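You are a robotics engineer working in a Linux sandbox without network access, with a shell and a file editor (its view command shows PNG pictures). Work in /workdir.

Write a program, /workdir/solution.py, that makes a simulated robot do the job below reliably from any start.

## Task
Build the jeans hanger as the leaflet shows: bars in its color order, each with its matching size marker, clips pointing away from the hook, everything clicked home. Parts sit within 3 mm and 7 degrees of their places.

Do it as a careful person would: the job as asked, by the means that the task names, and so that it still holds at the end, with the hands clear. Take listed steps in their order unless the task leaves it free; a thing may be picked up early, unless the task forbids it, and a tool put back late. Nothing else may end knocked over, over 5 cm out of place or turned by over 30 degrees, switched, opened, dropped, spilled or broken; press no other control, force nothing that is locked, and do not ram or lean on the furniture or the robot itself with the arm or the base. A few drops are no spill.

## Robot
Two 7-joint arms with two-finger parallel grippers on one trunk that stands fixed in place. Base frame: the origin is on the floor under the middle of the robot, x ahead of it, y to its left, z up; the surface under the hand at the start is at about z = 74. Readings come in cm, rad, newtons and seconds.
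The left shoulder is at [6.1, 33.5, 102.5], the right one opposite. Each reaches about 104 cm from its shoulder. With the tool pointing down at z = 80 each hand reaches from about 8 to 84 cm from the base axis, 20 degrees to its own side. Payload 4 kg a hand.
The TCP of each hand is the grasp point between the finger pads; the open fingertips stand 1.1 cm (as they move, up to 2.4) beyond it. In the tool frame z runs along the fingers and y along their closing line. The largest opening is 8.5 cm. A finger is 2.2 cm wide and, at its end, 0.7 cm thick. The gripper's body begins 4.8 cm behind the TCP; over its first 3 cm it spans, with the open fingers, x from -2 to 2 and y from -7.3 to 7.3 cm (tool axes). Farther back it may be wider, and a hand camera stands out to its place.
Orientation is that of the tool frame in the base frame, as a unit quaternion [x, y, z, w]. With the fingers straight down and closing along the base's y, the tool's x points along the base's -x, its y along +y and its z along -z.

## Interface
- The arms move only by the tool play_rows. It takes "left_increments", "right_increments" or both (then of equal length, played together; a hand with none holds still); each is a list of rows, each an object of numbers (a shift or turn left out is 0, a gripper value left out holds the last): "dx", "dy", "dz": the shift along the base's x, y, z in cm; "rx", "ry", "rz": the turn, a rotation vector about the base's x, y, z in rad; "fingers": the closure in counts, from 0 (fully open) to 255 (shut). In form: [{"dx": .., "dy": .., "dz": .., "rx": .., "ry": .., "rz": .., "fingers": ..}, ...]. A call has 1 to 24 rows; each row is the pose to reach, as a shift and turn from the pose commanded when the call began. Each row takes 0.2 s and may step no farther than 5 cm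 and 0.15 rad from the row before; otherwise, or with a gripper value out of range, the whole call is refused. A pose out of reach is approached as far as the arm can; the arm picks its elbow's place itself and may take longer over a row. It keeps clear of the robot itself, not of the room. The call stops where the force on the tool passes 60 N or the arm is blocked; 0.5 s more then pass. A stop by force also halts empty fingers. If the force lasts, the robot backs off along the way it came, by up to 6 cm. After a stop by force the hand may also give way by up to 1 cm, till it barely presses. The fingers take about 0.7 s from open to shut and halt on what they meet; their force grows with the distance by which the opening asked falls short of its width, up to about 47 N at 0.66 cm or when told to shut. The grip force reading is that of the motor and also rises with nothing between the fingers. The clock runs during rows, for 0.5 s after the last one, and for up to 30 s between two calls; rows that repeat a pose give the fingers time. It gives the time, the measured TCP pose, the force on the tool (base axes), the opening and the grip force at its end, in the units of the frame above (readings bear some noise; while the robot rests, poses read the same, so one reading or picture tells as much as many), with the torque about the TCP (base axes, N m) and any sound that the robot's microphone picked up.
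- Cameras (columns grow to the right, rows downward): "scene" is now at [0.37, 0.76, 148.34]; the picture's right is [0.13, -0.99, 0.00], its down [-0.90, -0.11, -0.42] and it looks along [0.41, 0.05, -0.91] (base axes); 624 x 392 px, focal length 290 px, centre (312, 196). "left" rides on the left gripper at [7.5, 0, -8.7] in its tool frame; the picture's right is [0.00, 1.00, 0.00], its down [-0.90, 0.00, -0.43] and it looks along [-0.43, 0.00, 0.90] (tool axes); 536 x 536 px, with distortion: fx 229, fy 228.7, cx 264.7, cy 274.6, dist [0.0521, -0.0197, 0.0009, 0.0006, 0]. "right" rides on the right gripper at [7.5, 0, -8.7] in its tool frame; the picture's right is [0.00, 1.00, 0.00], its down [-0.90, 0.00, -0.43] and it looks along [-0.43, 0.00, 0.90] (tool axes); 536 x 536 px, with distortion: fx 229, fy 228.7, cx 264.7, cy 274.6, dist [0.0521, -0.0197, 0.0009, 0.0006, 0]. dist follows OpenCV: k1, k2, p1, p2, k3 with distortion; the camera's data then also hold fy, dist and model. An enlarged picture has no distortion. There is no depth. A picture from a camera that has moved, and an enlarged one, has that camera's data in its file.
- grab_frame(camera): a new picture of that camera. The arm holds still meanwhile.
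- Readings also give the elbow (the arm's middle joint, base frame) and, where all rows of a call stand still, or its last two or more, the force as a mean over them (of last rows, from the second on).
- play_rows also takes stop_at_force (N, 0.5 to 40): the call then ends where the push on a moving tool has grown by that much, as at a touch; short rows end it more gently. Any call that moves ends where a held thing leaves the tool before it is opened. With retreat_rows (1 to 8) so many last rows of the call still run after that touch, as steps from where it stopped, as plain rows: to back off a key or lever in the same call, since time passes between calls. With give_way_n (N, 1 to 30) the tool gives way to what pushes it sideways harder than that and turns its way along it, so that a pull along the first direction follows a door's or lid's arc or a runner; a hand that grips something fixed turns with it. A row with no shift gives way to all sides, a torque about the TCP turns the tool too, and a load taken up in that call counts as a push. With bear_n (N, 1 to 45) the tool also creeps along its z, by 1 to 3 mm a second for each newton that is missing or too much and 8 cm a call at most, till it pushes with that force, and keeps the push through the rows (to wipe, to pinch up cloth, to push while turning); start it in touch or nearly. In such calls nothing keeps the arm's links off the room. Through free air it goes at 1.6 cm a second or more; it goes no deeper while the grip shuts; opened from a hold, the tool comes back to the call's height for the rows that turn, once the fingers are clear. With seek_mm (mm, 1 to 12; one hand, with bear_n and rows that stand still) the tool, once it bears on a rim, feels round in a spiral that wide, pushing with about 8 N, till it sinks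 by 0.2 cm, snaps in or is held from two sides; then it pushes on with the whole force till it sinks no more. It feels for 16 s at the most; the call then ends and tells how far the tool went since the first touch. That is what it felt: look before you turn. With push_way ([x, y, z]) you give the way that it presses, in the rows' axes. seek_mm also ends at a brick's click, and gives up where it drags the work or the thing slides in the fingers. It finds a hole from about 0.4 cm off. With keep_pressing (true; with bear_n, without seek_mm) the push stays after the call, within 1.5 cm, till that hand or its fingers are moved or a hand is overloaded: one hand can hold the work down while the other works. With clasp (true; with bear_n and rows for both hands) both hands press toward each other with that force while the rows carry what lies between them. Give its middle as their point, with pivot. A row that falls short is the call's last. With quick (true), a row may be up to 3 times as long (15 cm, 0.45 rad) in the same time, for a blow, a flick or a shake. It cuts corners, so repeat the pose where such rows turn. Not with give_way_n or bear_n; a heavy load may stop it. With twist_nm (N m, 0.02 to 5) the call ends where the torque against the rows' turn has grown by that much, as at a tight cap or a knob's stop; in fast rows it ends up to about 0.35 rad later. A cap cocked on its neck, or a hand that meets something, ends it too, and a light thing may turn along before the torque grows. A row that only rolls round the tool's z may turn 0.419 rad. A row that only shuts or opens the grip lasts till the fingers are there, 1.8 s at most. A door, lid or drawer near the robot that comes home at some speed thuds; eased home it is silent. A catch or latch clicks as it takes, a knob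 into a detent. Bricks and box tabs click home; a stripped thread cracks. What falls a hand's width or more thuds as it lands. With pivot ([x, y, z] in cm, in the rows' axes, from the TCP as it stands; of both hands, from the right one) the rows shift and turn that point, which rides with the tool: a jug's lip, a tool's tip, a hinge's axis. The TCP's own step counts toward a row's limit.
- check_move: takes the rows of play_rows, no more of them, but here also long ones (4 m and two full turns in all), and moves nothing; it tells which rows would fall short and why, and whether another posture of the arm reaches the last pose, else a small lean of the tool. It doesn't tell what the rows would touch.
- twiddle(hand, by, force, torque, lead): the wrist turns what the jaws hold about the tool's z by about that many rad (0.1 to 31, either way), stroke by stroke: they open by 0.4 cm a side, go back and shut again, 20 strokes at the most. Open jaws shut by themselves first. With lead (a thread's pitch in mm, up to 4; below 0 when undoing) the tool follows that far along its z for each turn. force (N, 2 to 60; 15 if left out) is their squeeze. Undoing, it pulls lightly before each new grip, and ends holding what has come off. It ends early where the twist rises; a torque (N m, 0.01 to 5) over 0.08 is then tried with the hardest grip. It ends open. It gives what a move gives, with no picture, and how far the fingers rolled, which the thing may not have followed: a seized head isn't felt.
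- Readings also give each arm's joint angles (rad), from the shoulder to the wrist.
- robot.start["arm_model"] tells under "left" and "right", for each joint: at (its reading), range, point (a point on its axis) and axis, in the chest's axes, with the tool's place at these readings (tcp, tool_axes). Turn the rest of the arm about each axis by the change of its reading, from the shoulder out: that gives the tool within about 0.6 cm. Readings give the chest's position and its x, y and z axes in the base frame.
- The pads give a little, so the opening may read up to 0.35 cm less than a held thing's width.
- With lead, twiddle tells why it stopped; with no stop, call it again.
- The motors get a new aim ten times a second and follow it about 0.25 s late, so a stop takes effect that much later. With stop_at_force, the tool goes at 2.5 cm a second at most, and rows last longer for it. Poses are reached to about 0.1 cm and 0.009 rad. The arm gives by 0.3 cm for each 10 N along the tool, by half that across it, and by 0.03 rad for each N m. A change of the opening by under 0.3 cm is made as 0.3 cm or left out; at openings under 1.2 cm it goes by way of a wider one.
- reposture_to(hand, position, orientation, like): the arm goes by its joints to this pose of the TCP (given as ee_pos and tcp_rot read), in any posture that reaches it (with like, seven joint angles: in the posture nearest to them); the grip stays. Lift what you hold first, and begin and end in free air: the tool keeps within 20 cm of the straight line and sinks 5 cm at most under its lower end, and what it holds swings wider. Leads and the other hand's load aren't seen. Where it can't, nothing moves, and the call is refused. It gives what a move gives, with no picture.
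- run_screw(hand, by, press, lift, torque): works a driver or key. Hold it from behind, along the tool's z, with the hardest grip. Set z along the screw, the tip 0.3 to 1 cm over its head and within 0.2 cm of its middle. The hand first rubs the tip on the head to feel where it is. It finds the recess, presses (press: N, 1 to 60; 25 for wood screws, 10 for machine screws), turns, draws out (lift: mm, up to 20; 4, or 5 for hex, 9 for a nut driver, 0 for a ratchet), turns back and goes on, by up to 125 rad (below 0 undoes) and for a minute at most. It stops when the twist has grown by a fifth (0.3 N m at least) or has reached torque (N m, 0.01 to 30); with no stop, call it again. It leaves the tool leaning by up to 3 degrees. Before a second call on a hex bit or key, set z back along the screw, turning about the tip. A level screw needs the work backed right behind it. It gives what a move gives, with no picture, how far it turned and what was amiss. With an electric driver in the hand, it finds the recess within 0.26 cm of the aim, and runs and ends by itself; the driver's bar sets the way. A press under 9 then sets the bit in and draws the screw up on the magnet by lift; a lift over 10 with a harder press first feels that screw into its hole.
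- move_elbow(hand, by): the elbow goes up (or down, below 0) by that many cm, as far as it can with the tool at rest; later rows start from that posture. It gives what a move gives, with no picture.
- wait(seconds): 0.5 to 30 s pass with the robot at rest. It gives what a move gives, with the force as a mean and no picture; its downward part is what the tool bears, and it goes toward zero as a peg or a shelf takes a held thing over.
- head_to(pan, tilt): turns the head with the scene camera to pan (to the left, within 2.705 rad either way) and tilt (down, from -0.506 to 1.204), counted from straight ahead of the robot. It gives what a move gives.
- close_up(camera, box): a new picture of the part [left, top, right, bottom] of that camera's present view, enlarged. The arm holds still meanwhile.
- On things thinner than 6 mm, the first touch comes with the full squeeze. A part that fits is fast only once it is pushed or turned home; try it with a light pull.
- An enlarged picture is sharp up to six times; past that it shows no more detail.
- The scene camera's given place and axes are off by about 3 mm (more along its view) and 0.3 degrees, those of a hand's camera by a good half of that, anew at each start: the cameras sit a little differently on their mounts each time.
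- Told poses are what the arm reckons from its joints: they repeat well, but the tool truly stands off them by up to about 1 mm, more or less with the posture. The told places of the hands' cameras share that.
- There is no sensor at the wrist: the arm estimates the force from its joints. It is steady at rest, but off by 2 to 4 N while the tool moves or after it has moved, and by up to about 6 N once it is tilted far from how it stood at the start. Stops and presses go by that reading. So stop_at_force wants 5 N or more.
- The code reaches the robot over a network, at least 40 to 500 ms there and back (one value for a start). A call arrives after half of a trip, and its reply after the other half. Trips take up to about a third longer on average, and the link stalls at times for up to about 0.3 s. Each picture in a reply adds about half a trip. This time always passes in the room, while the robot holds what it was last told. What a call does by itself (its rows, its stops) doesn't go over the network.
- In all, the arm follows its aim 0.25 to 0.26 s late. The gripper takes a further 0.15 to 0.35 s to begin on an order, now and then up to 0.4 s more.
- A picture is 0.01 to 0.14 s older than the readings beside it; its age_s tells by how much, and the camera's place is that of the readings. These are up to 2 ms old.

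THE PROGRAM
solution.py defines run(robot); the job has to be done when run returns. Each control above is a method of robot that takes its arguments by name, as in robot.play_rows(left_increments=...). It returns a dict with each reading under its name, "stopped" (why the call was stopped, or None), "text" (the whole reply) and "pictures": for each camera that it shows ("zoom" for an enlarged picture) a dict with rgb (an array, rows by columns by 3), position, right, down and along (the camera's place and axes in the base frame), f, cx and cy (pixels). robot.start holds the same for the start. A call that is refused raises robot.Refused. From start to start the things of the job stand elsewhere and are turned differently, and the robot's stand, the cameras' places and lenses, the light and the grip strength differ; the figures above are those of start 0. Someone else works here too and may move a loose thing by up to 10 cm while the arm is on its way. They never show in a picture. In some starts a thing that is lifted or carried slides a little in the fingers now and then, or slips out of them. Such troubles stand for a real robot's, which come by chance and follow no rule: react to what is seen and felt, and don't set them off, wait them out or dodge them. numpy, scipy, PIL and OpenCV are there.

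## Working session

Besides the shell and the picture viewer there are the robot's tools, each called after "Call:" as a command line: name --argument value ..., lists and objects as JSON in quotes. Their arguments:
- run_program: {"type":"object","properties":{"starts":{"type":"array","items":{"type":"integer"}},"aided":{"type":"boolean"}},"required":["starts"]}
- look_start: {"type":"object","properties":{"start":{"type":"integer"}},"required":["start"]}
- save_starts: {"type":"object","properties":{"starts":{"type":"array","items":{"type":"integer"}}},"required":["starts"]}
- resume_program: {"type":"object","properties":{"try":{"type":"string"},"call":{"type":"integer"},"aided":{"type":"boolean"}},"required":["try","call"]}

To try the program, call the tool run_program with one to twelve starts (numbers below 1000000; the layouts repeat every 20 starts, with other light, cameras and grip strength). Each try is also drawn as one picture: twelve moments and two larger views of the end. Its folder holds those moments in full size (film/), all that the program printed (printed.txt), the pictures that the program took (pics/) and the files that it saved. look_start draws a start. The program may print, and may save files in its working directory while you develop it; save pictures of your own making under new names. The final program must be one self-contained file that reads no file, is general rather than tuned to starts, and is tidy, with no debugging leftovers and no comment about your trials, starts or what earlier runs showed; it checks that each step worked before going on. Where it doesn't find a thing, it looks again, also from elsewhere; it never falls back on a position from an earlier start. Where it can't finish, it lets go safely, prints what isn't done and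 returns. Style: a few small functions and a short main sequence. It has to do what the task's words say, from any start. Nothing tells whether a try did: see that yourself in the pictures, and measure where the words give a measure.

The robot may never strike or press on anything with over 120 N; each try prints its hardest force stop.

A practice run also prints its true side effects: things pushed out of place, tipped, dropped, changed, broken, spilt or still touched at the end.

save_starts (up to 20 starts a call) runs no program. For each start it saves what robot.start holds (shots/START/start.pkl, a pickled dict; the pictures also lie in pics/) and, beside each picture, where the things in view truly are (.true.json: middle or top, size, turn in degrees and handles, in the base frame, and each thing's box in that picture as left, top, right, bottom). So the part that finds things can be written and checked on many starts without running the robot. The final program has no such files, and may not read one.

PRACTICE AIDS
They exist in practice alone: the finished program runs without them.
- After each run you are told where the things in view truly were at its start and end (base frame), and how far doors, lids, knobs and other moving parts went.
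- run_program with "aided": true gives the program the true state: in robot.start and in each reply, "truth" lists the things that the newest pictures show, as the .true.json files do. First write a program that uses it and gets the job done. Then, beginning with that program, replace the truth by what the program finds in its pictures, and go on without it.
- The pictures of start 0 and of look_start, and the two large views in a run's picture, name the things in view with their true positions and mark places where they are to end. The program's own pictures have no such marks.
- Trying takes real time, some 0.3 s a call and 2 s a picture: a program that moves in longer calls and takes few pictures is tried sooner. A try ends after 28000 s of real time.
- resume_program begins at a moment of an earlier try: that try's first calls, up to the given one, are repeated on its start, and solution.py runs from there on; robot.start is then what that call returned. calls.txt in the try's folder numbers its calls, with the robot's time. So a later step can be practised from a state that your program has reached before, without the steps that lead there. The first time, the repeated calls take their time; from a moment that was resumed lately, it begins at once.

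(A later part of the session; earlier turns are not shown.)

```bash
cd /workdir; cat src/a_geometry.py src/b_camera.py src/c_parts.py
```

```text
import collections
import functools
import itertools

import cv2
import numpy as np
from scipy.sparse.csgraph import connected_components
from scipy.spatial import cKDTree
from scipy.spatial.transform import Rotation

X, Y, Z = np.eye(3)


# ---------------------------------------------------------------- poses (4 x 4 matrices, cm and rad)

def pose(position=(0, 0, 0), turn=(0, 0, 0)):
    matrix = np.eye(4)
    turn = np.asarray(turn, float)
    matrix[:3, :3] = turn if turn.ndim == 2 else cv2.Rodrigues(turn)[0]
    matrix[:3, 3] = position
    return matrix


def inverse(matrix):
    return pose(-matrix[:3, 3] @ matrix[:3, :3], matrix[:3, :3].T)


def apply(matrix, points):
    return np.asarray(points) @ matrix[:3, :3].T + matrix[:3, 3]


def turn_between(start, end):
    return Rotation.from_matrix(end[:3, :3] @ start[:3, :3].T).as_rotvec()


def nudged(matrix, shift=(0, 0, 0), turn=(0, 0, 0), about=None):
    """The pose turned about a point (its own origin if none is given) and shifted, in the outer axes."""
    about = matrix[:3, 3] if about is None else about
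    return pose(about + shift, turn) @ pose(-about) @ matrix


def unit(vectors):
    return vectors / np.maximum(np.linalg.norm(vectors, axis=-1, keepdims=True), 1e-9)


# ---------------------------------------------------------------- shapes

NOTHING = np.zeros((0, 8, 3))
FACES = np.array([[0, 1, 2], [4, 5, 6], [0, 1, 5], [1, 2, 6], [2, 3, 7], [3, 0, 4]])
EDGES = np.array([[i + a, (i + 1) % 4 + a, a // 4, 2 + i] for a in (0, 4) for i in range(4)]
                 + [[i, i + 4, 2 + i, 2 + (i - 1) % 4] for i in range(4)])


def prism(outline, low, high, axis=2):
    """The eight corners of a four-sided outline drawn out along an axis."""
    return np.vstack([np.insert(np.array(outline, float), axis, level, axis=1) for level in (low, high)])


def box(x0, x1, y0, y1, z0, z1):
    return prism([(x0, y0), (x1, y0), (x1, y1), (x0, y1)], z0, z1)


def planes_of(blocks):
    a, b, c = (blocks[:, FACES[:, i]] for i in range(3))
    normals = unit(np.cross(b - a, c - a))
    normals *= np.sign(np.sum(normals * (a - blocks.mean(1, keepdims=True)), -1, keepdims=True))
    return normals, np.sum(normals * a, -1)


def depth_outside(planes, points):
    """For each point and block, about how far the point lies outside it (below 0: inside)."""
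    normals, offsets = planes
    return ((points @ normals.reshape(-1, 3).T).reshape(len(points), -1, 6) - offsets).max(2)


def ray_blocked(planes, points, ends):
    normals, offsets = planes
    flat, shape = normals.reshape(-1, 3).T, (len(points), -1, 6)
    room = offsets - (points @ flat).reshape(shape)
    speed = ((ends - points) @ flat).reshape(shape)
    when = room / np.where(np.abs(speed) < 1e-9, 1e-9, speed)
    enter = np.where(speed <= -1e-9, when, 0).max(2)
    return (np.maximum(enter, 0) < np.where(speed > -1e-9, when, 1).min(2)).any(1)


class Shape:
    """A rigid body made of convex blocks, with points along its outer edges."""

    def __init__(self, blocks, spacing, bevel=0.0, only=lambda x, y, z: True):
        self.blocks, self.bevel = np.array(blocks), bevel
        self.planes = planes_of(self.blocks)
        self.corners = self.blocks.reshape(-1, 3)
        self.middle = (self.corners.min(0) + self.corners.max(0)) / 2
        samples = []
        for block, normals in zip(self.blocks, self.planes[0]):
            for i, j, first, second in EDGES:
                count = max(1, round(np.linalg.norm(block[j] - block[i]) / spacing))
                samples += [np.r_[block[i] + t * (block[j] - block[i]), normals[first], normals[second]]
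                            for t in (np.arange(count) + 0.5) / count]
        samples = np.array(samples)
        points, first, second = samples[:, :3], samples[:, 3:6], samples[:, 6:9]
        outer = np.all([depth_outside(self.planes, points + 0.02 * (a * first + b * second)).min(1) > 0
                        for a, b in ((1, 1), (1, -1), (-1, 1))], axis=0) & only(*points.T)
        self.points, self.first, self.second = points[outer], first[outer], second[outer]


# ---------------------------------------------------------------- pictures, and fitting shapes to them

# Colours as log(red / green) and log(blue / green).
PALETTE = {"board": (0.2, -0.29), "grey": (0.01, -0.04), "pink": (0.37, 0.08), "purple": (0.27, 0.45),
           "teal": (-0.62, -0.07), "yellow": (0.17, -0.78), "blue": (-0.35, 0.3), "red": (1.0, -0.1),
           "orange": (0.65, -0.8), "green": (-0.6, -0.6)}


def ramp(values, low, high):
    return np.clip((values - low) / (high - low), 0, 1)


def sample(image, pixels, border=cv2.BORDER_REPLICATE):
    pixels = np.float32(pixels)
    return cv2.remap(image, pixels[..., 0], pixels[..., 1], cv2.INTER_LINEAR, borderMode=border)


def filled(size, outlines):
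    mask = np.zeros(size, np.uint8)
    for corners in outlines:
        cv2.fillConvexPoly(mask, cv2.convexHull(np.int32(np.round(corners * 8))), 1, shift=3)
    return mask


class View:
    """An undistorted picture. `mount` corrects the told camera pose and is shared by a camera's views."""

    def __init__(self, picture, mount):
        self.rgb, self.mount = np.ascontiguousarray(picture["rgb"]), mount
        axes = np.column_stack([picture[k] for k in ("right", "down", "along")])
        self.told = pose(picture["position"], Rotation.from_matrix(axes).as_matrix())
        self.f, self.centre = picture["f"], np.array([picture["cx"], picture["cy"]]) - 0.5
        self.size = np.array(self.rgb.shape[1::-1])
        self.tone = cv2.GaussianBlur(np.sqrt(self.rgb.astype(np.float32) / 255 + 0.01), (0, 0), 0.8)
        self.screens = NOTHING

    @property
    def pose(self):
        return self.told @ self.mount

    def pixels(self, points):
        local = apply(inverse(self.pose), points)
        return self.centre + self.f * local[..., :2] / np.maximum(local[..., 2:], 0.5)

    def on_level(self, points, height):
        """Where the lines of sight through these points meet a level plane."""
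        eye = self.pose[:3, 3]
        return eye + (points - eye) * (height - eye[2]) / (points - eye)[..., 2:]

    def scale(self, point):
        """Pixels per cm at that point."""
        return self.f / max(apply(inverse(self.pose), point)[2], 0.5)

    def holds(self, pixels, margin=3):
        return np.all((pixels >= margin) & (pixels < self.size - margin - 1), axis=-1)

    def outline(self, blocks):
        return filled(self.size[::-1], self.pixels(blocks))

    def edges(self):
        """The direction across each sharp edge, as given by `doubled`, and zero elsewhere."""
        slopes = np.stack([cv2.Sobel(self.tone, -1, *axis, scale=0.25) for axis in ((1, 0), (0, 1))], -1)
        slope = np.take_along_axis(slopes, np.linalg.norm(slopes, axis=-1).argmax(2)[..., None, None], 2)[:, :, 0]
        crest = cv2.Canny(*np.int16(1e4 * np.moveaxis(slope, -1, 0)), 100, 160, L2gradient=True) > 0
        return np.float32(doubled(slope) * (crest * ramp(np.linalg.norm(slope, axis=-1), 0, 0.035))[..., None])

    def colours(self):
        """For each colour, how much each pixel looks like it (0 to 1). The hand's own pixels look like none."""
        free = 1 - self.outline(self.screens)
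        rgb = cv2.GaussianBlur(self.rgb.astype(np.float32), (0, 0), 0.8) + 8
        hue, light = np.log(rgb[..., ::2] / rgb[..., 1:2]), rgb.max(2)
        palette = np.float32(list(PALETTE.values()))
        cast = hue[::6, ::6, None] - palette[:2]
        ground = (np.linalg.norm(cast, axis=-1) < 0.16) & (free & (light > light.mean() / 2))[::6, ::6, None].astype(bool)
        hue -= np.median(np.vstack([cast[ground], np.zeros((50, 2))]), 0)
        light /= np.percentile(np.r_[light[::6, ::6][ground.any(2)], light.mean()], 60)
        distance = np.sum((hue[..., None, :] - palette) ** 2, -1)
        distance[..., 0] += 0.12 * ramp(light, 1.2, 1.4)
        weights = np.exp((distance.min(-1, keepdims=True) - distance) / 0.03)
        hues = dict(zip(PALETTE, np.moveaxis(weights / weights.sum(-1, keepdims=True), -1, 0)))
        looks = {name: look * ramp(light, 0.15, 0.3) for name, look in hues.items()}
        looks["white"] = hues["grey"] * ramp(light, 0.55, 0.8)
        looks["black"] = ramp(light, 0.85, 0.3) * (1 - (1 - hues["grey"]) * ramp(light, 0.25, 0.45))
        return {name: np.float32(look * free) for name, look in looks.items()}


def doubled(directions):
    """Unit directions in the picture with their angles doubled, so that opposite ones are alike."""
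    x, y = np.moveaxis(unit(directions), -1, 0)
    return np.stack([x * x - y * y, 2 * x * y], -1)


def seen_edges(view, shape, place, others):
    """The shape's edge points that the view shows: places, directions, outward sides and which are outlines."""
    eye = apply(inverse(place), view.pose[:3, 3])
    sight = unit(eye - shape.points)
    facing = np.array([np.sum(sight * shape.first, 1), np.sum(sight * shape.second, 1)])
    out, along = shape.first + shape.second, np.cross(shape.first, shape.second)
    across = unit(np.cross(along, sight))
    across *= np.sign(np.sum(across * out, 1, keepdims=True) + 1e-9)
    rim = facing.min(0) < 0.04
    corner = out / (1 + np.sum(shape.first * shape.second, 1, keepdims=True))
    points = apply(place, shape.points + shape.bevel * (np.where(rim[:, None], across, unit(out)) - corner))
    keep = np.flatnonzero((facing.max(0) > 0.04) & view.holds(view.pixels(points)))
    for blocks in (apply(place, shape.blocks), view.screens, *others):
        if len(keep) and len(blocks):
            starts = apply(place, shape.points[keep] + 0.01 * out[keep])
            keep = keep[~ray_blocked(planes_of(blocks), starts, view.pose[:3, 3])]
    return points[keep], along[keep] @ place[:3, :3].T, across[keep] @ place[:3, :3].T, rim[keep]


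def find_edges(image, pixels, normals, span):
    """Searches across predicted edges for the image's own: their offsets in pixels and their contrasts.

    In an image of one channel only edges count that fall along the normal."""
    steps = np.arange(-span - 2, span + 3)
    line = pixels[:, None] + steps[:, None] * normals[:, None]
    sideways = normals[:, None, ::-1] * (1.5, -1.5)
    profile = sum(sample(image, line + k * sideways) for k in (-1, 0, 1)) / 3
    fall = profile[:, :-2] - profile[:, 2:]
    slope = np.linalg.norm(fall, axis=2) if image.ndim == 3 else np.maximum(fall, 0) / 3
    before, here, after = slope[:, :-2], slope[:, 1:-1], slope[:, 2:]
    merit = np.where((here >= before) & (here > after), np.sqrt(here), 0) * np.exp(-(steps[2:-2] / span) ** 2)
    pick = np.arange(len(pixels)), merit.argmax(1)
    bend = np.minimum(before[pick] - 2 * here[pick] + after[pick], -1e-6)
    offset = steps[2:-2][pick[1]] + np.clip(0.5 * (before[pick] - after[pick]) / bend, -0.5, 0.5)
    return offset, np.where(merit[pick] > 0, here[pick], 0)


def edge_terms(view, shape, place, reach, colour, others):
    """Per edge point: how its misfit changes with the pose, the misfit in cm, a weight, and whether it fits.

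    With a colour only the outline of that colour is sought."""
    points, along, across, rim = seen_edges(view, shape, place, others)
    if len(points) < 10:
        return np.zeros((1, 6)), np.zeros(1), np.zeros(1), np.zeros(1, bool)
    pixels, scale = view.pixels(points), view.scale(points.mean(0))
    normals = unit(view.pixels(points + 0.01 * along) - pixels)[:, ::-1] * (1, -1)
    slopes = np.stack([np.sum((view.pixels(points + 0.01 * e) - pixels) * normals, 1) for e in (X, Y, Z)], 1)
    outward = np.sign(np.sum(slopes * across, 1, keepdims=True))
    normals, slopes = normals * outward, slopes * outward * 100 / scale
    span = max(2, round(reach * scale))
    offset, contrast = find_edges(view.colours[colour] if colour else view.tone, pixels, normals, span)
    weight = ramp(contrast, 0.012, 0.07) * np.where(rim, 1, 0 if colour else 0.5)
    weight /= (1 + (offset / ((0.7 if colour else 0.4) * span)) ** 2) * (0.05 ** 2 + (1.5 / scale) ** 2)
    fits = (np.abs(offset) < 0.5 + 0.03 * scale) & (contrast > 0.015)
    return np.hstack([slopes, np.cross(points - apply(place, shape.middle), slopes)]), offset / scale, weight, fits


Fit = collections.namedtuple("Fit", "place share merit")
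NO_FIT = Fit(np.eye(4), 0, -np.inf)


def fit(views, shape, place, colour=None, slack=(1, 1, 0.5, 0.3, 0.3, 0.3), others=(), widest=0.7, axes=np.eye(3)):
    """Moves a shape onto its edges in the views, first onto the outline of its colour if one is given.

    `slack` is how far the guess may be off along and about the `axes` (cm, rad). Gives the pose, the share of the
    edges that fit, and a merit that grows with their number."""
    guess, basis = place, np.kron(np.eye(2), axes)
    stiffness = basis / np.square(slack) @ basis.T
    for reach in (0.7, 0.5, 0.35, 0.25, 0.2, 0.15, 0.1, 0.08, 0.06):
        if reach > widest:
            continue
        terms = [edge_terms(view, shape, place, reach, colour if reach > 0.2 else None, others) for view in views]
        slopes, offsets, weights, fits = map(np.concatenate, zip(*terms))
        middle = apply(place, shape.middle)
        drift = np.r_[middle - apply(guess, shape.middle), turn_between(guess, place)]
        damping = np.diag([30, 30, 300, 300, 300, 100]) * (reach > 0.4)
        step = np.linalg.solve(stiffness + damping + slopes.T @ (slopes * weights[:, None]),
                               slopes.T @ (weights * offsets) - stiffness @ drift)
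        place = nudged(place, step[:3], step[3:], middle)
    return Fit(place, fits.mean(), np.sum(fits - 0.55))


def best_fit(views, shape, guesses, enough=0.9, **options):
    """The best fit from several guesses; the later ones are only tried while none is good enough."""
    best = NO_FIT
    for guess in guesses:
        best = max(best, fit(views, shape, guess, **options), key=lambda result: result.merit)
        if best.share >= enough:
            break
    return best


def around(place, distance):
    return [place] + [nudged(place, distance * np.array([np.cos(a), np.sin(a), 0])) for a in np.arange(8) * np.pi * 0.75]


# ---------------------------------------------------------------- the kit
# Each part's axes are those it has in the built hanger: x away from the hook, y along the bars, z up from its foot.

POCKETS = -7.15 + 7.5 * np.arange(4)
COLLARS = (1.22, 7.23, 9.67)
CLIP_SEAT = 8.45


def mirrored(blocks):
    return blocks + [block * (1, -1, 1) for block in blocks]


def frame_blocks():
    ends = np.r_[-9.15, np.add.outer(POCKETS, (-0.65, 0.65)).ravel(), 17.35]
    side = [box(-17.35, -13.15, 1.15, 2.2, 0.4, 1.6), box(-17.35, -16.5, 0.37, 1.15, 0.4, 1.6),
            prism([(-14.95, 2.2), (-13.15, 2.2), (-9.15, 12.8), (-10.9, 12.8)], 0, 1.6),
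            prism([(-10.9, 12.8), (-9.15, 12.8), (-9.15, 14.7), (-10.15, 14.7)], 0, 1.6),
            box(-9.15, 17.35, 14.05, 14.7, 0, 1.6), box(-9.15, 17.35, 12.8, 14.05, 0, 0.8)]
    side += [box(a, b, 12.8, 14.05, 0.8, 1.6) for a, b in ends.reshape(-1, 2)]
    return mirrored(side) + [box(-17.35, -13.15, -2.2, 2.2, 0, 0.4), box(-14, -13.15, -1.15, 1.15, 0.4, 1.6),
                             box(-17.35, -16.5, -0.37, 0.37, 0.4, 0.8)]


def saddle_blocks(half, top):
    return [box(-half, -0.65, -1, 1, 0, 1.6), box(0.65, half, -1, 1, 0, 1.6), box(-half, half, -1, 1, 1.6, top)]


def wire_blocks():
    path = np.array([(-1.2, 0), (-3.1, 0), (-3.9, 1.5), (-4.9, 2.5), (-6.15, 2.8), (-7.4, 2.5), (-8.45, 1.65),
                     (-9, 0.5), (-9, -0.8), (-8.4, -1.95), (-7.35, -2.7), (-6.5, -2.8)])
    sides = 0.18 * unit(np.diff(path, axis=0))[:, ::-1] * (1, -1)
    return [prism([a + s, b + s, b - s, a - s], 0.65, 1.0) for a, b, s in zip(path, path[1:], sides)]


Grip = collections.namedtuple("Grip", "across spot width")


class Kind(Shape):
    """A kind of part.

    `rests` are the ways it can lie other than upright, `grips` the closing lines, pad places and widths by which it
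    can be held (the first seats it), `drop` is how far it sinks past the rim of its seat, `thin` are blocks that only
    take up room, and `printed` are points of its printed patch."""

    def __init__(self, name, blocks, spacing, bevel, grips=(), drop=0, rests=(), twofold=False, thin=(), printed=()):
        super().__init__(blocks, spacing, bevel)
        self.name, self.grips, self.drop, self.printed = name, [Grip(*grip) for grip in grips], drop, np.array(printed)
        self.rests = [pose(turn=np.radians(turn)) for turn in [(0, 0, 0), *rests]]
        self.flips = [np.eye(4), pose(turn=np.pi * Z)][:1 + twofold]
        self.cloud = Shape([*blocks, *thin], 0.5).points
        self.length = np.ptp(self.corners, axis=0).max()

    def lying(self, attitude, spot, level):
        """The pose in this attitude with the part's middle over the spot and its lowest corner on the level."""
        middle, lowest = apply(attitude, self.middle), apply(attitude, self.corners)[:, 2].min()
        return nudged(attitude, (spot[0] - middle[0], spot[1] - middle[1], level - lowest))

    def settled(self, place):
        """The pose turned onto the side that is nearest to lying flat, and the angle of that turn."""
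        up = max([*place[:3, :3].T, *-place[:3, :3].T], key=lambda axis: axis[2])
        angle = np.arccos(min(up[2], 1))
        return nudged(place, turn=angle * unit(np.cross(up, Z)), about=apply(place, self.middle)), angle


FRAME = Kind("frame", frame_blocks(), 0.2, 0.05)
HOOK = Kind("hook", [box(-1.2, 1.2, -1.1, 1.1, 0.1, 2.2), box(-6.45, -5.55, -3.25, -2.35, 0.3, 1.2)], 0.1, 0.01,
            grips=[(Y, (0, 0, 2.0), 2.2)], drop=1.1, thin=wire_blocks())
BAR = Kind("bar", [box(-0.6, 0.6, -14, 14, 0, 1.2)]
           + mirrored([box(-0.76, 0.76, y - 0.14, y + 0.14, 0, 1.4) for y in COLLARS]), 0.15, 0.12,
           grips=[(X, (0, 3.2, 1.0), 1.2)], drop=0.8, twofold=True)
CLIP = Kind("clip", saddle_blocks(1.2, 2.4) + [prism([(1.2, 0), (4.6, 0), (4.6, 0.77), (1.2, 0.47)], -1, 1, 1),
                                               prism([(1.2, 1.84), (4.6, 0.87), (4.6, 1.39), (1.2, 2.4)], -1, 1, 1)],
            0.12, 0.04, grips=[(X, (1.7, 0, 1.15), 5.8), (X, (1.7, 0, 1.5), 5.8), (Z, (0.3, 0, 1.2), 2.4),
                               (Y, (0.4, 0, 1.4), 2.0), (Y, (2.5, 0, 1.2), 2.0)],
            drop=1.8, rests=[(90, 0, 0), (-90, 0, 0), (0, 180, 0), (0, 163, 0), (0, -90, 0)])
MARKER = Kind("marker", saddle_blocks(1.15, 2.2), 0.1, 0.04,
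              grips=[(X, (0, 0, 1.15), 2.3), (X, (0, 0, 1.5), 2.3), (Y, (0, 0, 1.4), 2.0), (Z, (0, 0, 1.1), 2.2)],
              drop=1.8, rests=[(90, 0, 0), (0, 90, 0), (180, 0, 0)], twofold=True,
              printed=[(x / 10, y / 10, 2.2) for x in range(-5, 6) for y in range(-5, 6)])
```

```bash
cd /workdir; cat src/d_arm.py src/e_find.py
```

```text
# ---------------------------------------------------------------- cameras and arms

DOWN = np.diag([-1.0, 1.0, -1.0])
WRIST = np.array([0, 0, -31.0])
WRIST_BLOCKS = np.array([box(-5.3, 4.5, -4.5, 4.5, -36, -8.5), box(4.5, 9.8, -2.5, 2.5, -14, -7.8), box(4.5, 7.7, -4.5, 4.5, -17, -14)])


def tool_pose(position, yaw, lean=(0, 0, 0)):
    """The tool pointing down, turned by yaw and then leaning about a level axis."""
    return pose(position, lean) @ pose(turn=yaw * Z) @ pose(turn=DOWN)


def yaw_and_lean(tool):
    axis = np.cross(-Z, tool[:3, 2])
    lean = unit(axis) * np.arctan2(np.linalg.norm(axis), -tool[2, 2])
    upright = pose(turn=-lean) @ tool
    return np.arctan2(-upright[1, 0], -upright[0, 0]), lean


def wrapped(angle):
    return (angle + np.pi) % (2 * np.pi) - np.pi


def fingertip(gap):
    """How far the fingertips stand beyond the TCP."""
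    return np.sqrt(5.75 ** 2 - (gap / 2 - 0.57) ** 2) - 3.32


def closure(gap):
    return float(np.interp(gap, [0, 1.11, 2.51, 4.51, 5.83, 8.53], [255, 220, 180, 120, 80, 0]))


def hand_blocks(gap):
    """The pads, fingers and palm in the tool's axes."""
    tip, y = fingertip(gap), gap / 2
    finger = [box(-1.15, 1.15, y - 0.03, y + 0.78, tip - 3.8, tip + 0.03),
              prism([(y, tip - 0.5), (y + 1.45, tip - 0.5), (y + 1.9, tip - 3.8), (y, tip - 3.8)], -0.8, 0.8, 0),
              prism([(y - 0.1, tip - 3.7), (y + 3.3, tip - 3.7), (7.3, -8), (0.5, -8)], -2, 2, 0)]
    return np.array(mirrored(finger) + [box(-2, 2, -4, 4, -9, -4.7)])


def pad_outline(gap):
    """The edges of the finger pads that the hand's camera sees against the table."""
    tip, side = fingertip(gap) - 0.08, gap / 2

    def clear(x, y, z):
        inner = np.abs(y) < side + 0.01
        return (z > tip - 0.6) & ~(inner & (x > 0.89)) | inner & (x < -1.09) & (z > tip - 2.5)

    return Shape(mirrored([box(-1.1, 0.9, side, side + 0.75, tip - 3.75, tip)]), 0.05, only=clear)


class Camera:
    def __init__(self, robot, name, picture, carrier=np.eye(4)):
        self.robot, self.name, self.mount = robot, name, np.eye(4)
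        self.whole = View(picture, self.mount)
        self.offset = inverse(carrier) @ self.whole.told

    def close_up(self, points=None, carrier=np.eye(4)):
        """An enlarged picture of the part of the view that holds these points."""
        size = self.whole.size
        low, high = np.zeros(2), size
        if points is not None:
            self.whole.told = carrier @ self.offset
            pixels = np.clip(self.whole.pixels(np.reshape(points, (-1, 3))), 0, size)
            half = size * np.clip(np.max(np.ptp(pixels, axis=0) / size), 1 / 6, 1) / 2
            middle = np.clip((pixels.min(0) + pixels.max(0)) / 2, half, size - half)
            low, high = middle - half, middle + half
        reply = self.robot.close_up(camera=self.name, box=[int(round(edge)) for edge in (*low, *high)])
        return View(reply["pictures"]["zoom"], self.mount)

    def correct(self, view, seen, true):
        """Corrects the mount by a thing that the view shows at another pose than its true one."""
        self.mount[:] = inverse(view.told) @ true @ inverse(seen) @ view.pose


class Arm:
    def __init__(self, robot, side):
        self.robot, self.side, self.sign = robot, side, 1 if side == "left" else -1
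        self.shoulder = np.add(robot.start["chest position"], robot.start["arm_model"][side]["point"][1])
        self.read(robot.start)
        self.aim, self.clicked, self.parked = self.pose, False, False
        self.camera = Camera(robot, side, robot.start["pictures"][side], self.pose)

    def read(self, reply):
        turn = Rotation.from_quat(reply[self.side + "_tcp_rot"]).as_matrix()
        self.pose = pose(reply[self.side + "_ee_pos"], turn)
        self.gap, self.push = reply[self.side + "_finger_gap"], reply[self.side + "_force"][2]
        self.roll = -self.sign * reply[self.side + "_joint angles"][6]

    def look(self, points=None):
        view = self.camera.close_up(points, self.pose)
        view.screens = apply(self.pose, hand_blocks(self.gap))
        return view

    def rows(self, poses, **more):
        steps = [np.r_[p[:3, 3] - self.aim[:3, 3], turn_between(self.aim, p)].tolist() for p in poses]
        rows = [dict(zip(("dx", "dy", "dz", "rx", "ry", "rz"), step), **more) for step in steps]
        return {self.side + "_increments": rows}

    def play(self, poses, gap=None, **options):
        """Plays the poses as rows and tells whether they all ran."""
        fingers = {} if gap is None else {"fingers": closure(gap)}
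        for first in range(0, len(poses), 20):
            batch = poses[first:first + 20]
            reply = self.robot.play_rows(**self.rows(batch, **fingers), **options)
            self.read(reply)
            note('played', self, reply, options)
            self.clicked |= "snap" in reply["text"]
            self.aim = self.pose if reply["stopped"] or "bear_n" in options else batch[-1]
            if reply["stopped"]:
                return False
        return True

    def heading(self, tool):
        reach = apply(tool, WRIST) - self.shoulder
        return np.arctan2(reach[1], reach[0])

    def twist(self, tool):
        """How far the wrist is rolled from the middle of its range in this pose."""
        return wrapped(yaw_and_lean(tool)[0] - self.heading(tool) - np.pi)

    def path(self, goals, step=4.5, turn=0.135):
        """Poses from the commanded one through the goals, turning the way that the wrist's range allows."""
        start, poses = self.aim, []
        twist = self.roll + wrapped(self.twist(start) - self.roll)
        for goal in goals:
            (yaw, lean), (last_yaw, last_lean) = yaw_and_lean(start), yaw_and_lean(goal)
            spin = wrapped(last_yaw - yaw)
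            if abs(spin) > 0.3:
                spin = wrapped(self.heading(goal) - self.heading(start)) + self.twist(goal) - twist
            shift, tilt = goal[:3, 3] - start[:3, 3], last_lean - lean
            count = int(max(np.linalg.norm(shift) / step, np.hypot(spin, np.linalg.norm(tilt)) / turn)) + 1
            poses += [tool_pose(start[:3, 3] + t * shift, yaw + t * spin, lean + t * tilt)
                      for t in np.arange(1, count + 1) / count]
            start, twist = goal, twist + spin - wrapped(self.heading(goal) - self.heading(start))
        return poses

    def move(self, *goals, gap=None, step=4.5, **options):
        """A move through free air; tells whether the last goal was reached."""
        ran = self.play(self.path(goals, step), gap, **options)
        miss = np.linalg.norm(self.pose[:3, 3] - self.aim[:3, 3]) + 15 * np.linalg.norm(turn_between(self.aim, self.pose))
        if miss > 0.4:
            self.aim = self.pose
        return ran and miss < 2

    def settle(self, goal):
        """Corrects the commanded pose until the measured one is at the goal."""
        for _ in range(6):
            shift, turn = goal[:3, 3] - self.pose[:3, 3], turn_between(self.pose, goal)
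            if np.linalg.norm(shift * (1, 1, 0.3)) < 0.04 and np.linalg.norm(turn) < 0.004:
                break
            self.play([nudged(self.aim, 0.7 * shift, 0.7 * turn)])
        note('settled', _, shift, turn)

    def lower(self, depth, force, step=0.3):
        """Goes straight down till the hand meets something, and tells whether it went all the way."""
        drops = np.linspace(0, depth, int(abs(depth) / step) + 2)[1:]
        return self.play([nudged(self.aim, -drop * Z) for drop in drops], stop_at_force=force)

    def bear(self, force, **options):
        self.play([self.aim] * (1 if options else 8), bear_n=force, push_way=[0, 0, -1], **options)

    def in_range(self, tool):
        return 27 < np.linalg.norm(apply(tool, WRIST) - self.shoulder) < 70 and abs(self.twist(tool)) < 2.55

    def reaches(self, *goals):
        """Asks the robot whether the arm gets through these poses."""
        return "every row is in reach" in self.robot.check_move(**self.rows(self.path(goals, 40, 0.7)))["text"]

    def grip(self, gap):
        self.play([self.aim], gap)

    def calibrate(self):
        """Finds where the camera sits on the hand from the pads' edges, and tells whether it did."""
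        view = self.camera.close_up(apply(self.pose, box(-2, 2, -self.gap / 2 - 1.5, self.gap / 2 + 1.5, -2, 3)), self.pose)
        guesses = [nudged(self.pose, 0.3 * way) for way in (0 * X, X, -X, Y, -Y, Z, -Z)]
        found = best_fit([view], pad_outline(self.gap), guesses, 0.97, slack=(0.3, 0.3, 0.3, 1e-3, 1e-3, 1e-3), widest=0.5)
        note(self.side, 'calibrate', found.share, (inverse(self.pose) @ found.place)[:3, 3])
        if found.share > 0.85:
            self.camera.correct(view, found.place, self.pose)
        return found.share > 0.85


# ---------------------------------------------------------------- finding parts in a picture

def level_grid(spot, radius, level, density):
    """Points on a level around a spot; the radius may differ along x and y."""
    xs, ys = (np.arange(-count, count + 1) / density for count in np.round(np.ones(2) * radius * density))
    return np.stack(np.broadcast_arrays(spot[0] + xs[:, None], spot[1] + ys, level), -1)


def attitudes(kind, leans=()):
    step = min(0.22, 0.9 / kind.length + 0.02)
    for lean in [(0, 0, 0), *leans]:
        for rest in kind.rests:
            for yaw in np.arange(0, 2 * np.pi / (len(kind.flips) if rest[2, 2] ** 2 > 0.5 else 1), step):
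                yield pose(turn=lean) @ pose(turn=yaw * Z) @ rest


def outline_matches(view, likeness, kind, spot, radius, level, leans=()):
    """For each attitude, the place near the spot where the part's outline matches best: (score, pose), best first."""
    density, half = np.clip(24 / kind.length + 1.5, 2, 60 / np.max(radius) + 2), 0.7 * kind.length + 2
    grid = level_grid(spot, np.add(radius, half), level + 1, density)
    blurred = cv2.GaussianBlur(likeness, (0, 0), max(0.3, 0.4 * view.scale(np.r_[spot[:2], level]) / density))
    image = cv2.morphologyEx(sample(blurred, view.pixels(grid), cv2.BORDER_CONSTANT), cv2.MORPH_TOPHAT,
                             np.ones((round(6 * density), round(6 * density))))
    if image.max() < 0.4:
        return []
    size, matches = 2 * round(half * density) + 1, []
    for attitude in attitudes(kind, leans):
        place = kind.lying(attitude, spot, level)
        flat = view.on_level(apply(place, kind.blocks), level + 1)[..., 1::-1] - spot[1::-1]
        inside = filled((3 * size, 3 * size), 3 * (flat * density + size // 2) + 1)
        ring = cv2.dilate(inside, np.ones((3, 3)), iterations=round(1.1 * density) + 1) - inside
        template = cv2.resize(np.float32(inside / inside.sum() - ring / ring.sum()), (size, size),
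                              interpolation=cv2.INTER_AREA) * 9
        _, score, _, (column, row) = cv2.minMaxLoc(cv2.matchTemplate(image, template, cv2.TM_CCORR))
        matches.append((score, kind.lying(attitude, grid[row + size // 2, column + size // 2], level)))
    return sorted(matches, key=lambda match: -match[0])


def angle_apart(kind, first, second):
    return min(np.linalg.norm(turn_between(first @ flip, second)) for flip in kind.flips)


def agreement(view, kind, colour, place):
    """How well the part's outline at this pose covers the colour around it, from 0 to 1."""
    inside = view.outline(apply(place, kind.blocks))
    ring = cv2.dilate(inside, np.ones((3, 3)), iterations=round(0.25 * view.scale(place[:3, 3])) + 1) - inside
    free, likeness = view.outline(view.screens) == 0, view.colours[colour]
    return sum(sign * likeness[(mask > 0) & free].sum() / max(((mask > 0) & free).sum(), 1)
               for sign, mask in ((1, inside), (-1, ring)))


def rocked(kind, place, angle):
    return [nudged(place, turn=angle * axis, about=apply(place, kind.middle)) for axis in (0 * X, X, -X, Y, -Y)]


def edge_matches(view, kind, places):
    """Slides each pose a little to where its edges match the picture's best: (score, pose), best first."""
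    scale = view.scale(places[0][:3, 3])
    shrink = min(1, 12 / scale)
    field = cv2.resize(view.edges, None, fx=shrink, fy=shrink, interpolation=cv2.INTER_AREA)
    field = cv2.GaussianBlur(field, (0, 0), 0.1 * scale * shrink) * 0.25 * scale
    shifts, matches = level_grid((0, 0), 0.7, 0, 12).reshape(-1, 3), []
    for place in places:
        points, along = (values[::2] for values in seen_edges(view, kind, place, ())[:2])
        if len(points) < 10:
            continue
        pixels, middle = view.pixels(points), points.mean(0)
        moved = pixels + (view.pixels(middle + shifts) - view.pixels(middle))[:, None]
        seen = sample(field, (moved + 0.5) * shrink - 0.5, cv2.BORDER_CONSTANT)
        scores = -np.einsum("spc,pc->s", seen, doubled(view.pixels(points + 0.01 * along) - pixels)) - 0.15 * len(points)
        matches.append((scores.max(), nudged(place, shifts[scores.argmax()])))
    return sorted(matches, key=lambda match: -match[0])


def print_seen(view, kind, place):
    """How clearly the view shows print where the part has it, from 0 to 1."""
    if not len(kind.printed) or unit(view.pose[:3, 3] - place[:3, 3]) @ place[:3, 2] < 0.3:
        return 0
    tones = sample(view.tone, view.pixels(apply(place, kind.printed))[None]).sum(-1)
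    return ramp(tones.std() / tones.mean(), 0.02, 0.09)


def identify(view, colour, kind, spot, level, radius=1.5, known=()):
    """The attitude and pose that best explain the part near a spot, beside things whose blocks are known."""
    likeness, tumbles = view.colours[colour] * (1 - view.outline(np.concatenate([NOTHING, *known]))), len(kind.rests) > 1
    matches = outline_matches(view, likeness, kind, spot, radius, level, 0.33 * np.array([X, -X, Y, -Y]) if tumbles else ())
    places, guesses = [place for score, place in matches[:300] if score > 0.6 * matches[0][0]], []
    for _, place in edge_matches(view, kind, places) if places else ():
        if len(guesses) < 16 and all(angle_apart(kind, place, guess) > 0.8 / kind.length for guess in guesses):
            guesses.append(place)
    near = np.linalg.norm(view.pose[:3, 3] - spot) < 45
    tilt, best = 0.3 if tumbles else 0.02 if near else 0.002, NO_FIT
    for _ in range(1 + tumbles):
        for guess in guesses:
            found = fit([view], kind, guess, slack=(1, 1, 0.3 if near else 0.06, tilt, tilt, 0.3), others=known, widest=0.35)
            merit = found.merit + 80 * print_seen(view, kind, found.place)
            best = max(best, found._replace(merit=merit), key=lambda result: result.merit)
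        guesses = rocked(kind, best.place, 0.14) if guesses else ()
    return best


def standing_points(views, lowest):
    """Points of whatever stands higher than `lowest`, from the first view's edges matched in the other views."""
    first, depths = views[0], 1 / np.linspace(1 / 14, 1 / 90, 130)
    pixels = np.stack(np.meshgrid(*map(np.arange, first.size)), -1)
    rays = np.float32(np.dstack([(pixels - first.centre) / first.f, np.ones(first.size[::-1])]))
    details = [view.tone - cv2.GaussianBlur(view.tone, (0, 0), 3) for view in views]
    costs = np.zeros((len(depths), *first.size[::-1]), np.float32)
    for cost, depth in zip(costs, depths):
        for view, detail in zip(views[1:], details[1:]):
            moved = sample(detail, view.pixels(apply(first.pose, depth * rays)))
            cost += cv2.blur(np.sum((moved - details[0]) ** 2, -1), (7, 7))
    best, least, edge = costs.argmin(0), costs.min(0), np.sum(details[0] ** 2, -1)
    rival = np.where(np.abs(np.arange(len(depths))[:, None, None] - best) > 4, costs, np.inf).min(0)
    texture = cv2.blur(edge, (7, 7))
    sure = (texture > 2e-4) & (edge > texture) & (least < 0.6 * texture) & (rival > 2 * least) & (best > 0)
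    points = apply(first.pose, depths[best, None] * rays)[sure & (first.outline(first.screens) == 0)]
    points = points[points[:, 2] > lowest]
    return points[cKDTree(points).query(points, 15)[0][:, -1] < 0.8]


def columns_under(points, ground):
    """Points on a grid of 1 cm that fill the room under these points. Those that float by themselves are left out."""
    tops = np.unique(np.round(points), axis=0)
    tree = cKDTree(tops)
    groups = connected_components(tree.sparse_distance_matrix(tree, 2.9))[1]
    tops = tops[np.isin(groups, groups[tops[:, 2] < ground + 12])]
    return np.unique(np.vstack([(tops - k * Z)[tops[:, 2] - k > ground] for k in range(40)]), axis=0)
```

```bash
cd /workdir; cat src/f_bench.py src/g_plan.py
```

```text
# ---------------------------------------------------------------- what lies where

COLOURS = ("pink", "teal", "yellow", "purple")
TABLE = 74.0
WORK_MIDDLE, WORK_REACH = np.array([50, 5, TABLE]), np.array([32, 58])
WORK_AREA = level_grid(WORK_MIDDLE, WORK_REACH, TABLE, 0.5)


class Trouble(Exception):
    """A step didn't go as planned."""


class Part:
    def __init__(self, kind, colour, place=None):
        self.kind, self.colour, self.place, self.seat = kind, colour, place, None
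        self.name = f"{colour} {kind.name}"

    @property
    def middle(self):
        return apply(self.place, self.kind.middle)


class Bench:
    """The robot's arms and scene camera, and what is known of the table."""

    def __init__(self, robot):
        self.robot, self.arms = robot, [Arm(robot, "left"), Arm(robot, "right")]
        self.scene, self.table, self.board, self.level = None, None, None, TABLE + 0.5
        self.frame, self.parts = Part(FRAME, "white"), []
        self.standing = NOTHING[:, 0]

    def set_frame(self, place):
        self.frame.place = FRAME.lying(FRAME.settled(place)[0], apply(place, FRAME.middle), self.level)
        for part in self.parts:
            if part.seat is not None:
                part.place = self.frame.place @ part.seat

    def loose(self):
        return [part for part in self.parts if part.seat is None]

    def others(self, part=None):
        return [other for other in (self.frame, *self.parts) if other is not part and other.place is not None]

    def blocks(self, part=None, spot=None):
        """The blocks of all other parts, or of those near a spot."""
        near = [other for other in self.others(part)
                if spot is None or np.linalg.norm(other.middle - spot) < other.kind.length / 2 + 6]
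        return [apply(other.place, other.kind.blocks) for other in near]

    def inside_board(self, spot):
        """How far the spot lies inside the edge of the board that the kit lies on."""
        return cv2.pointPolygonTest(self.board, (float(spot[0]), float(spot[1])), True)

    def ground(self, spot):
        """About how high a part at this spot rests."""
        return np.interp(self.inside_board(spot), (-1.5, 1.5), (TABLE, self.level))


def find_frame(bench, look):
    """The frame's pose in the pictures that `look` takes, or None."""
    whole = look()
    for _, rough in outline_matches(whole, whole.colours["white"], FRAME, WORK_MIDDLE, 28, bench.level)[:3]:
        view = look(apply(rough, FRAME.corners * 1.25))
        found = best_fit([view], FRAME, around(rough, 0.5), slack=(1, 1, 0.5, 0.002, 0.002, 0.1),
                         others=[apply(rough @ part.seat, part.kind.blocks) for part in bench.parts if part.seat is not None])
        note('frame', found.share, found.place)
        if found.share > 0.6:
            return found.place
    return None


def largest_patch(view, colour, level):
    """The outline on a level of the largest patch of a colour in the work area, bridging the things on it."""
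    grid = level_grid(WORK_MIDDLE, WORK_REACH + 4, level, 3)
    looks = sample(view.colours[colour], view.pixels(grid), cv2.BORDER_CONSTANT)
    patches = cv2.morphologyEx(np.uint8(looks > 0.5), cv2.MORPH_OPEN, np.ones((3, 3)))
    _, labels = cv2.connectedComponents(cv2.morphologyEx(patches, cv2.MORPH_CLOSE, np.ones((3, 21))))
    return cv2.convexHull(np.float32(grid[labels == np.bincount(labels[labels > 0], minlength=2).argmax(), :2]))[:, 0]


def find_surfaces(bench):
    view = bench.scene.close_up(WORK_AREA)
    bench.board = cv2.boxPoints(cv2.minAreaRect(largest_patch(view, "board", bench.level)))
    bench.table = np.insert(largest_patch(view, "white", TABLE), 2, TABLE, axis=1)


def examine(bench, part, view, spot, radius):
    """The part's pose near a spot in a view, and how far that can be trusted: above 1 it is likely, 2 is the most."""
    found = identify(view, part.colour, part.kind, spot, bench.ground(spot), radius, bench.blocks(part, spot))
    flat, tilt = part.kind.settled(found.place)
    place = flat if tilt < 0.22 / np.sqrt(part.kind.length) else found.place
    return place, found.share and found.share + agreement(view, part.kind, part.colour, found.place)


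def search(bench, part, whole, look):
    """Looks for a part all over a view, and closely at the likeliest spots."""
    kind, best = part.kind, (1, None)
    known = [blocks for blocks, other in zip(bench.blocks(), bench.others()) if other.colour == part.colour]
    tall = bench.standing[bench.standing[:, 2] > TABLE + 2.5, None] + box(-0.6, 0.6, -0.6, 0.6, -0.6, 0.6)
    likeness = whole.colours[part.colour] * whole.outline([bench.table]) * (1 - whole.outline(tall))
    for _ in range(6):
        likeness[cv2.dilate(whole.outline(np.concatenate([NOTHING, *known])), np.ones((3, 3))) > 0] = 0
        matches = outline_matches(whole, likeness, kind, WORK_MIDDLE, WORK_REACH, bench.level)
        if not matches or matches[0][0] < 0.13 or best[0] > 1.25:
            break
        spot, half = apply(matches[0][1], kind.middle), kind.length / 2 + 4
        place, trust = examine(bench, part, look(spot + box(-half, half, -half, half, 0, 0)), spot, 2)
        note(part.name, 'search', matches[0][0], spot, trust)
        best = max(best, (trust, place), key=lambda result: result[0])
        known.append(apply(matches[0][1], kind.blocks))
    part.place = best[1]


def read_leaflet(view, spot):
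    """The bars' colours from the hook outward as the leaflet's last panel shows them, or None."""
    paper = np.median(sample(view.rgb, view.pixels(level_grid(spot, (1, 10), spot[2], 3))), (0, 1))
    view.rgb = view.rgb * paper.mean() / paper
    scale, masks = view.scale(spot), [np.float32(view.colours[colour] > 0.6) for colour in COLOURS]
    window = (round(7 * scale), round(3 * scale))
    least = np.min([cv2.boxFilter(mask, -1, window, normalize=False) for mask in masks], 0)
    count, _, _, middles = cv2.connectedComponentsWithStats(np.uint8(least > 0.04 * scale ** 2))
    if count < 2:
        return None
    middle = max(middles[1:], key=lambda panel: panel[0])
    inked = [np.argwhere(mask)[:, ::-1] for mask in masks]
    strokes = np.array([np.median(ink[np.all(np.abs(ink - middle) < (5 * scale, 2 * scale), 1)], 0) for ink in inked])
    order = np.argsort(strokes[:, 0])
    pitch = (strokes[order[-1]] - strokes[order[0]]) / 3
    if np.abs(np.diff(strokes[order, 0]) - pitch[0]).max() > 0.25 * pitch[0]:
        return None
    beyond = strokes.mean(0) + np.array([[-2.58], [2.58]]) * pitch
    left, right = sample(cv2.GaussianBlur(view.tone, (0, 0), 0.3 * scale), beyond[None])[0].sum(1)
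    return [COLOURS[k] for k in (order if left < right else order[::-1])]


# ---------------------------------------------------------------- choosing grasps

LEANS = np.radians([0, -12, -24, 20, 48, 58])
BUILT_ROOM = planes_of(box(-27, 23, -16.5, 16.5, -5, 5)[None])

Grasp = collections.namedtuple("Grasp", "cost arm tool width opening")
Plan = collections.namedtuple("Plan", "cost part grasp goal seats")


@functools.lru_cache
def hand_shape(*gaps):
    blocks = np.concatenate([WRIST_BLOCKS, *map(hand_blocks, gaps)])
    return planes_of(blocks), blocks.reshape(-1, 3)


class Room:
    """What a hand has to keep clear of while it handles a part."""

    def __init__(self, bench, part=None):
        self.bench = bench
        self.low = np.vstack([NOTHING[:, 0]] + [apply(other.place, other.kind.cloud) for other in bench.others(part)])

    def clearance(self, tool, *gaps, low=True):
        """How far the hand at these openings stays from the things around, counted up to 1 cm; 0 on the ground."""
        (planes, corners), least = hand_shape(*gaps), 1
        for corner in apply(tool, corners):
            if corner[2] < self.bench.level + 0.25 and (corner[2] < TABLE + 0.3 or self.bench.inside_board(corner) > -0.8):
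                return 0
        for points, margin in ((self.bench.standing, 0.5), (self.low, 0))[:1 + low]:
            local = apply(inverse(tool), points)
            local = local[np.all((local > corners.min(0) - 1.5) & (local < corners.max(0) + 1.5), 1)]
            least = min(least, depth_outside(planes, local).min() - margin) if len(local) else least
        return least

    def free_spots(self, kind, near):
        """Spots on the board, beside the hanger, with room for such a part: the near and roomy ones first."""
        spots = level_grid(WORK_MIDDLE, WORK_REACH, self.bench.level, 0.6).reshape(-1, 3)
        room = np.min([cKDTree(np.vstack([self.low, self.bench.standing])[:, :2]).query(spots[:, :2])[0],
                       depth_outside(BUILT_ROOM, apply(inverse(self.bench.frame.place), spots))[:, 0] + 1,
                       [self.bench.inside_board(spot) for spot in spots]], 0) - kind.length / 2
        order = np.argsort(np.linalg.norm(spots - near, axis=1) - 12 * np.minimum(room, 3))
        return spots[order[room[order] > 1.2]]


def grasp_along(room, arm, place, grip, closing, approach):
    """The deepest and roomiest grasp with this closing line and approach, or None."""
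    spot, found = apply(place, grip.spot), []
    for depth in (0.55, 0.35, 0.15):
        tool = pose(spot + (depth - fingertip(grip.width)) * approach, np.column_stack([np.cross(closing, approach), closing, approach]))
        for play in (1.2, 0.6) if arm.in_range(tool) else ():
            clear = room.clearance(tool, grip.width, grip.width + play)
            cost = 3 * max(0.8 - clear, 0) + (1.2 - play) + 3 * (0.55 - depth) + 0.1 * abs(arm.twist(tool)) + arm.parked
            found += [Grasp(cost, arm, tool, grip.width, grip.width + play)] if clear > 0.1 else []
            if clear > 0.8:
                return min(found, key=lambda grasp: grasp.cost)
    return min(found, key=lambda grasp: grasp.cost, default=None)


def seating_plans(room, part, place, seat):
    """Ways to take a part that is about upright straight to its seat."""
    kind, grip = part.kind, part.kind.grips[0]
    for arm, flip, side in itertools.product(room.bench.arms, kind.flips, (1, -1)[:3 - len(kind.flips)]):
        taken = place @ flip
        grasp = place[2, 2] > 0.86 and grasp_along(room, arm, taken, grip, side * taken[:3, :3] @ grip.across, -taken[:3, 2])
        for seat_flip in kind.flips if grasp else ():
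            tool = room.bench.frame.place @ seat @ seat_flip @ inverse(taken) @ grasp.tool
            if arm.in_range(tool) and room.clearance(tool, grip.width, low=False) > 0.5:
                yield Plan(grasp.cost + 0.2 * abs(arm.twist(tool)), part, grasp, tool, True)


def turning_grasps(room, kind, place):
    """Grasps of a part, each with a lean for putting it down and the attitude in which it then lies: (cost, ...)."""
    options = []
    for arm, grip, side, lean in itertools.product(room.bench.arms, kind.grips, (1, -1), LEANS):
        closing = side * place[:3, :3] @ grip.across
        approach = apply(pose(turn=lean * closing), unit(closing * closing[2] - Z))
        grasp = abs(closing[2]) < 0.5 and grasp_along(room, arm, place, grip, closing, approach)
        for last_lean in LEANS if grasp else ():
            tool = pose(turn=DOWN) @ pose(turn=last_lean * Y)
            held = tool @ inverse(grasp.tool) @ place
            (lying, tipping), lowest = kind.settled(held), apply(held, kind.corners)[:, 2].min()
            fall = max(0, lowest + 0.3 - apply(tool, hand_shape(grip.width)[1])[:, 2].min())
            if tipping < 0.44 and fall < 0.5:
                cost = grasp.cost + 4 * tipping + 4 * fall + abs(lean) + 0.3 * abs(last_lean) - 10 * lying[2, 2]
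                shift = -apply(held, kind.middle) * (1, 1, 0) + (0.05 + fall - lowest) * Z
                options.append((cost, grasp, nudged(tool, shift), kind.lying(lying, (0, 0), 0)))
    return sorted(options, key=lambda option: option[0])


def leads_on(room, part, place, seat):
    """Whether the part could be seated from this pose, or at least be turned more upright."""
    if place[2, 2] > 0.86:
        return any(plan.cost < 2 + plan.grasp.arm.parked for plan in seating_plans(room, part, place, seat))
    return any(lying[2, 2] > place[2, 2] + 0.5 for *_, lying in turning_grasps(room, part.kind, place))


def staging_plans(room, part, seat):
    """Ways to put a part down on a free spot of the board, more upright or easier to take than it is now."""
    spots = room.free_spots(part.kind, part.middle)
    for cost, grasp, tool, lying in turning_grasps(room, part.kind, part.place) if len(spots) else ():
        arm = grasp.arm
        for spot in spots[:600:3]:
            moves = [pose(spot, yaw * Z) for yaw in np.arange(12) * np.pi / 6]
            for move in sorted(moves, key=lambda move: abs(arm.twist(move @ tool))):
                if (arm.in_range(move @ tool) and room.clearance(move @ tool, grasp.width, grasp.width + 1.2) > 0.7
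                        and leads_on(room, part, move @ lying, seat)):
                    yield Plan(cost + 20, part, grasp, move @ tool, False)
                    break
            else:
                continue
            break


def best_plan(bench, parts, seat, direct):
    """The best way to bring one of these parts to the seat, or a step nearer to it; None if there is none."""
    rooms = [Room(bench, part) for part in parts]
    straight = [plan for room, part in zip(rooms, parts) if direct for plan in seating_plans(room, part, part.place, seat)]
    staged = (plan for room, part in sorted(zip(rooms, parts), key=lambda pair: ease(*pair))
              for plan in itertools.islice(staging_plans(room, part, seat), 6))
    for plan in itertools.chain(sorted(straight, key=lambda plan: plan.cost), staged):
        if plan.grasp.arm.reaches(*(nudged(tool, height * Z) for tool in (plan.grasp.tool, plan.goal) for height in (6, 0, 6))):
            return plan
    return None


def ease(room, part):
    return min((option[0] for option in turning_grasps(room, part.kind, part.place)), default=np.inf)
```

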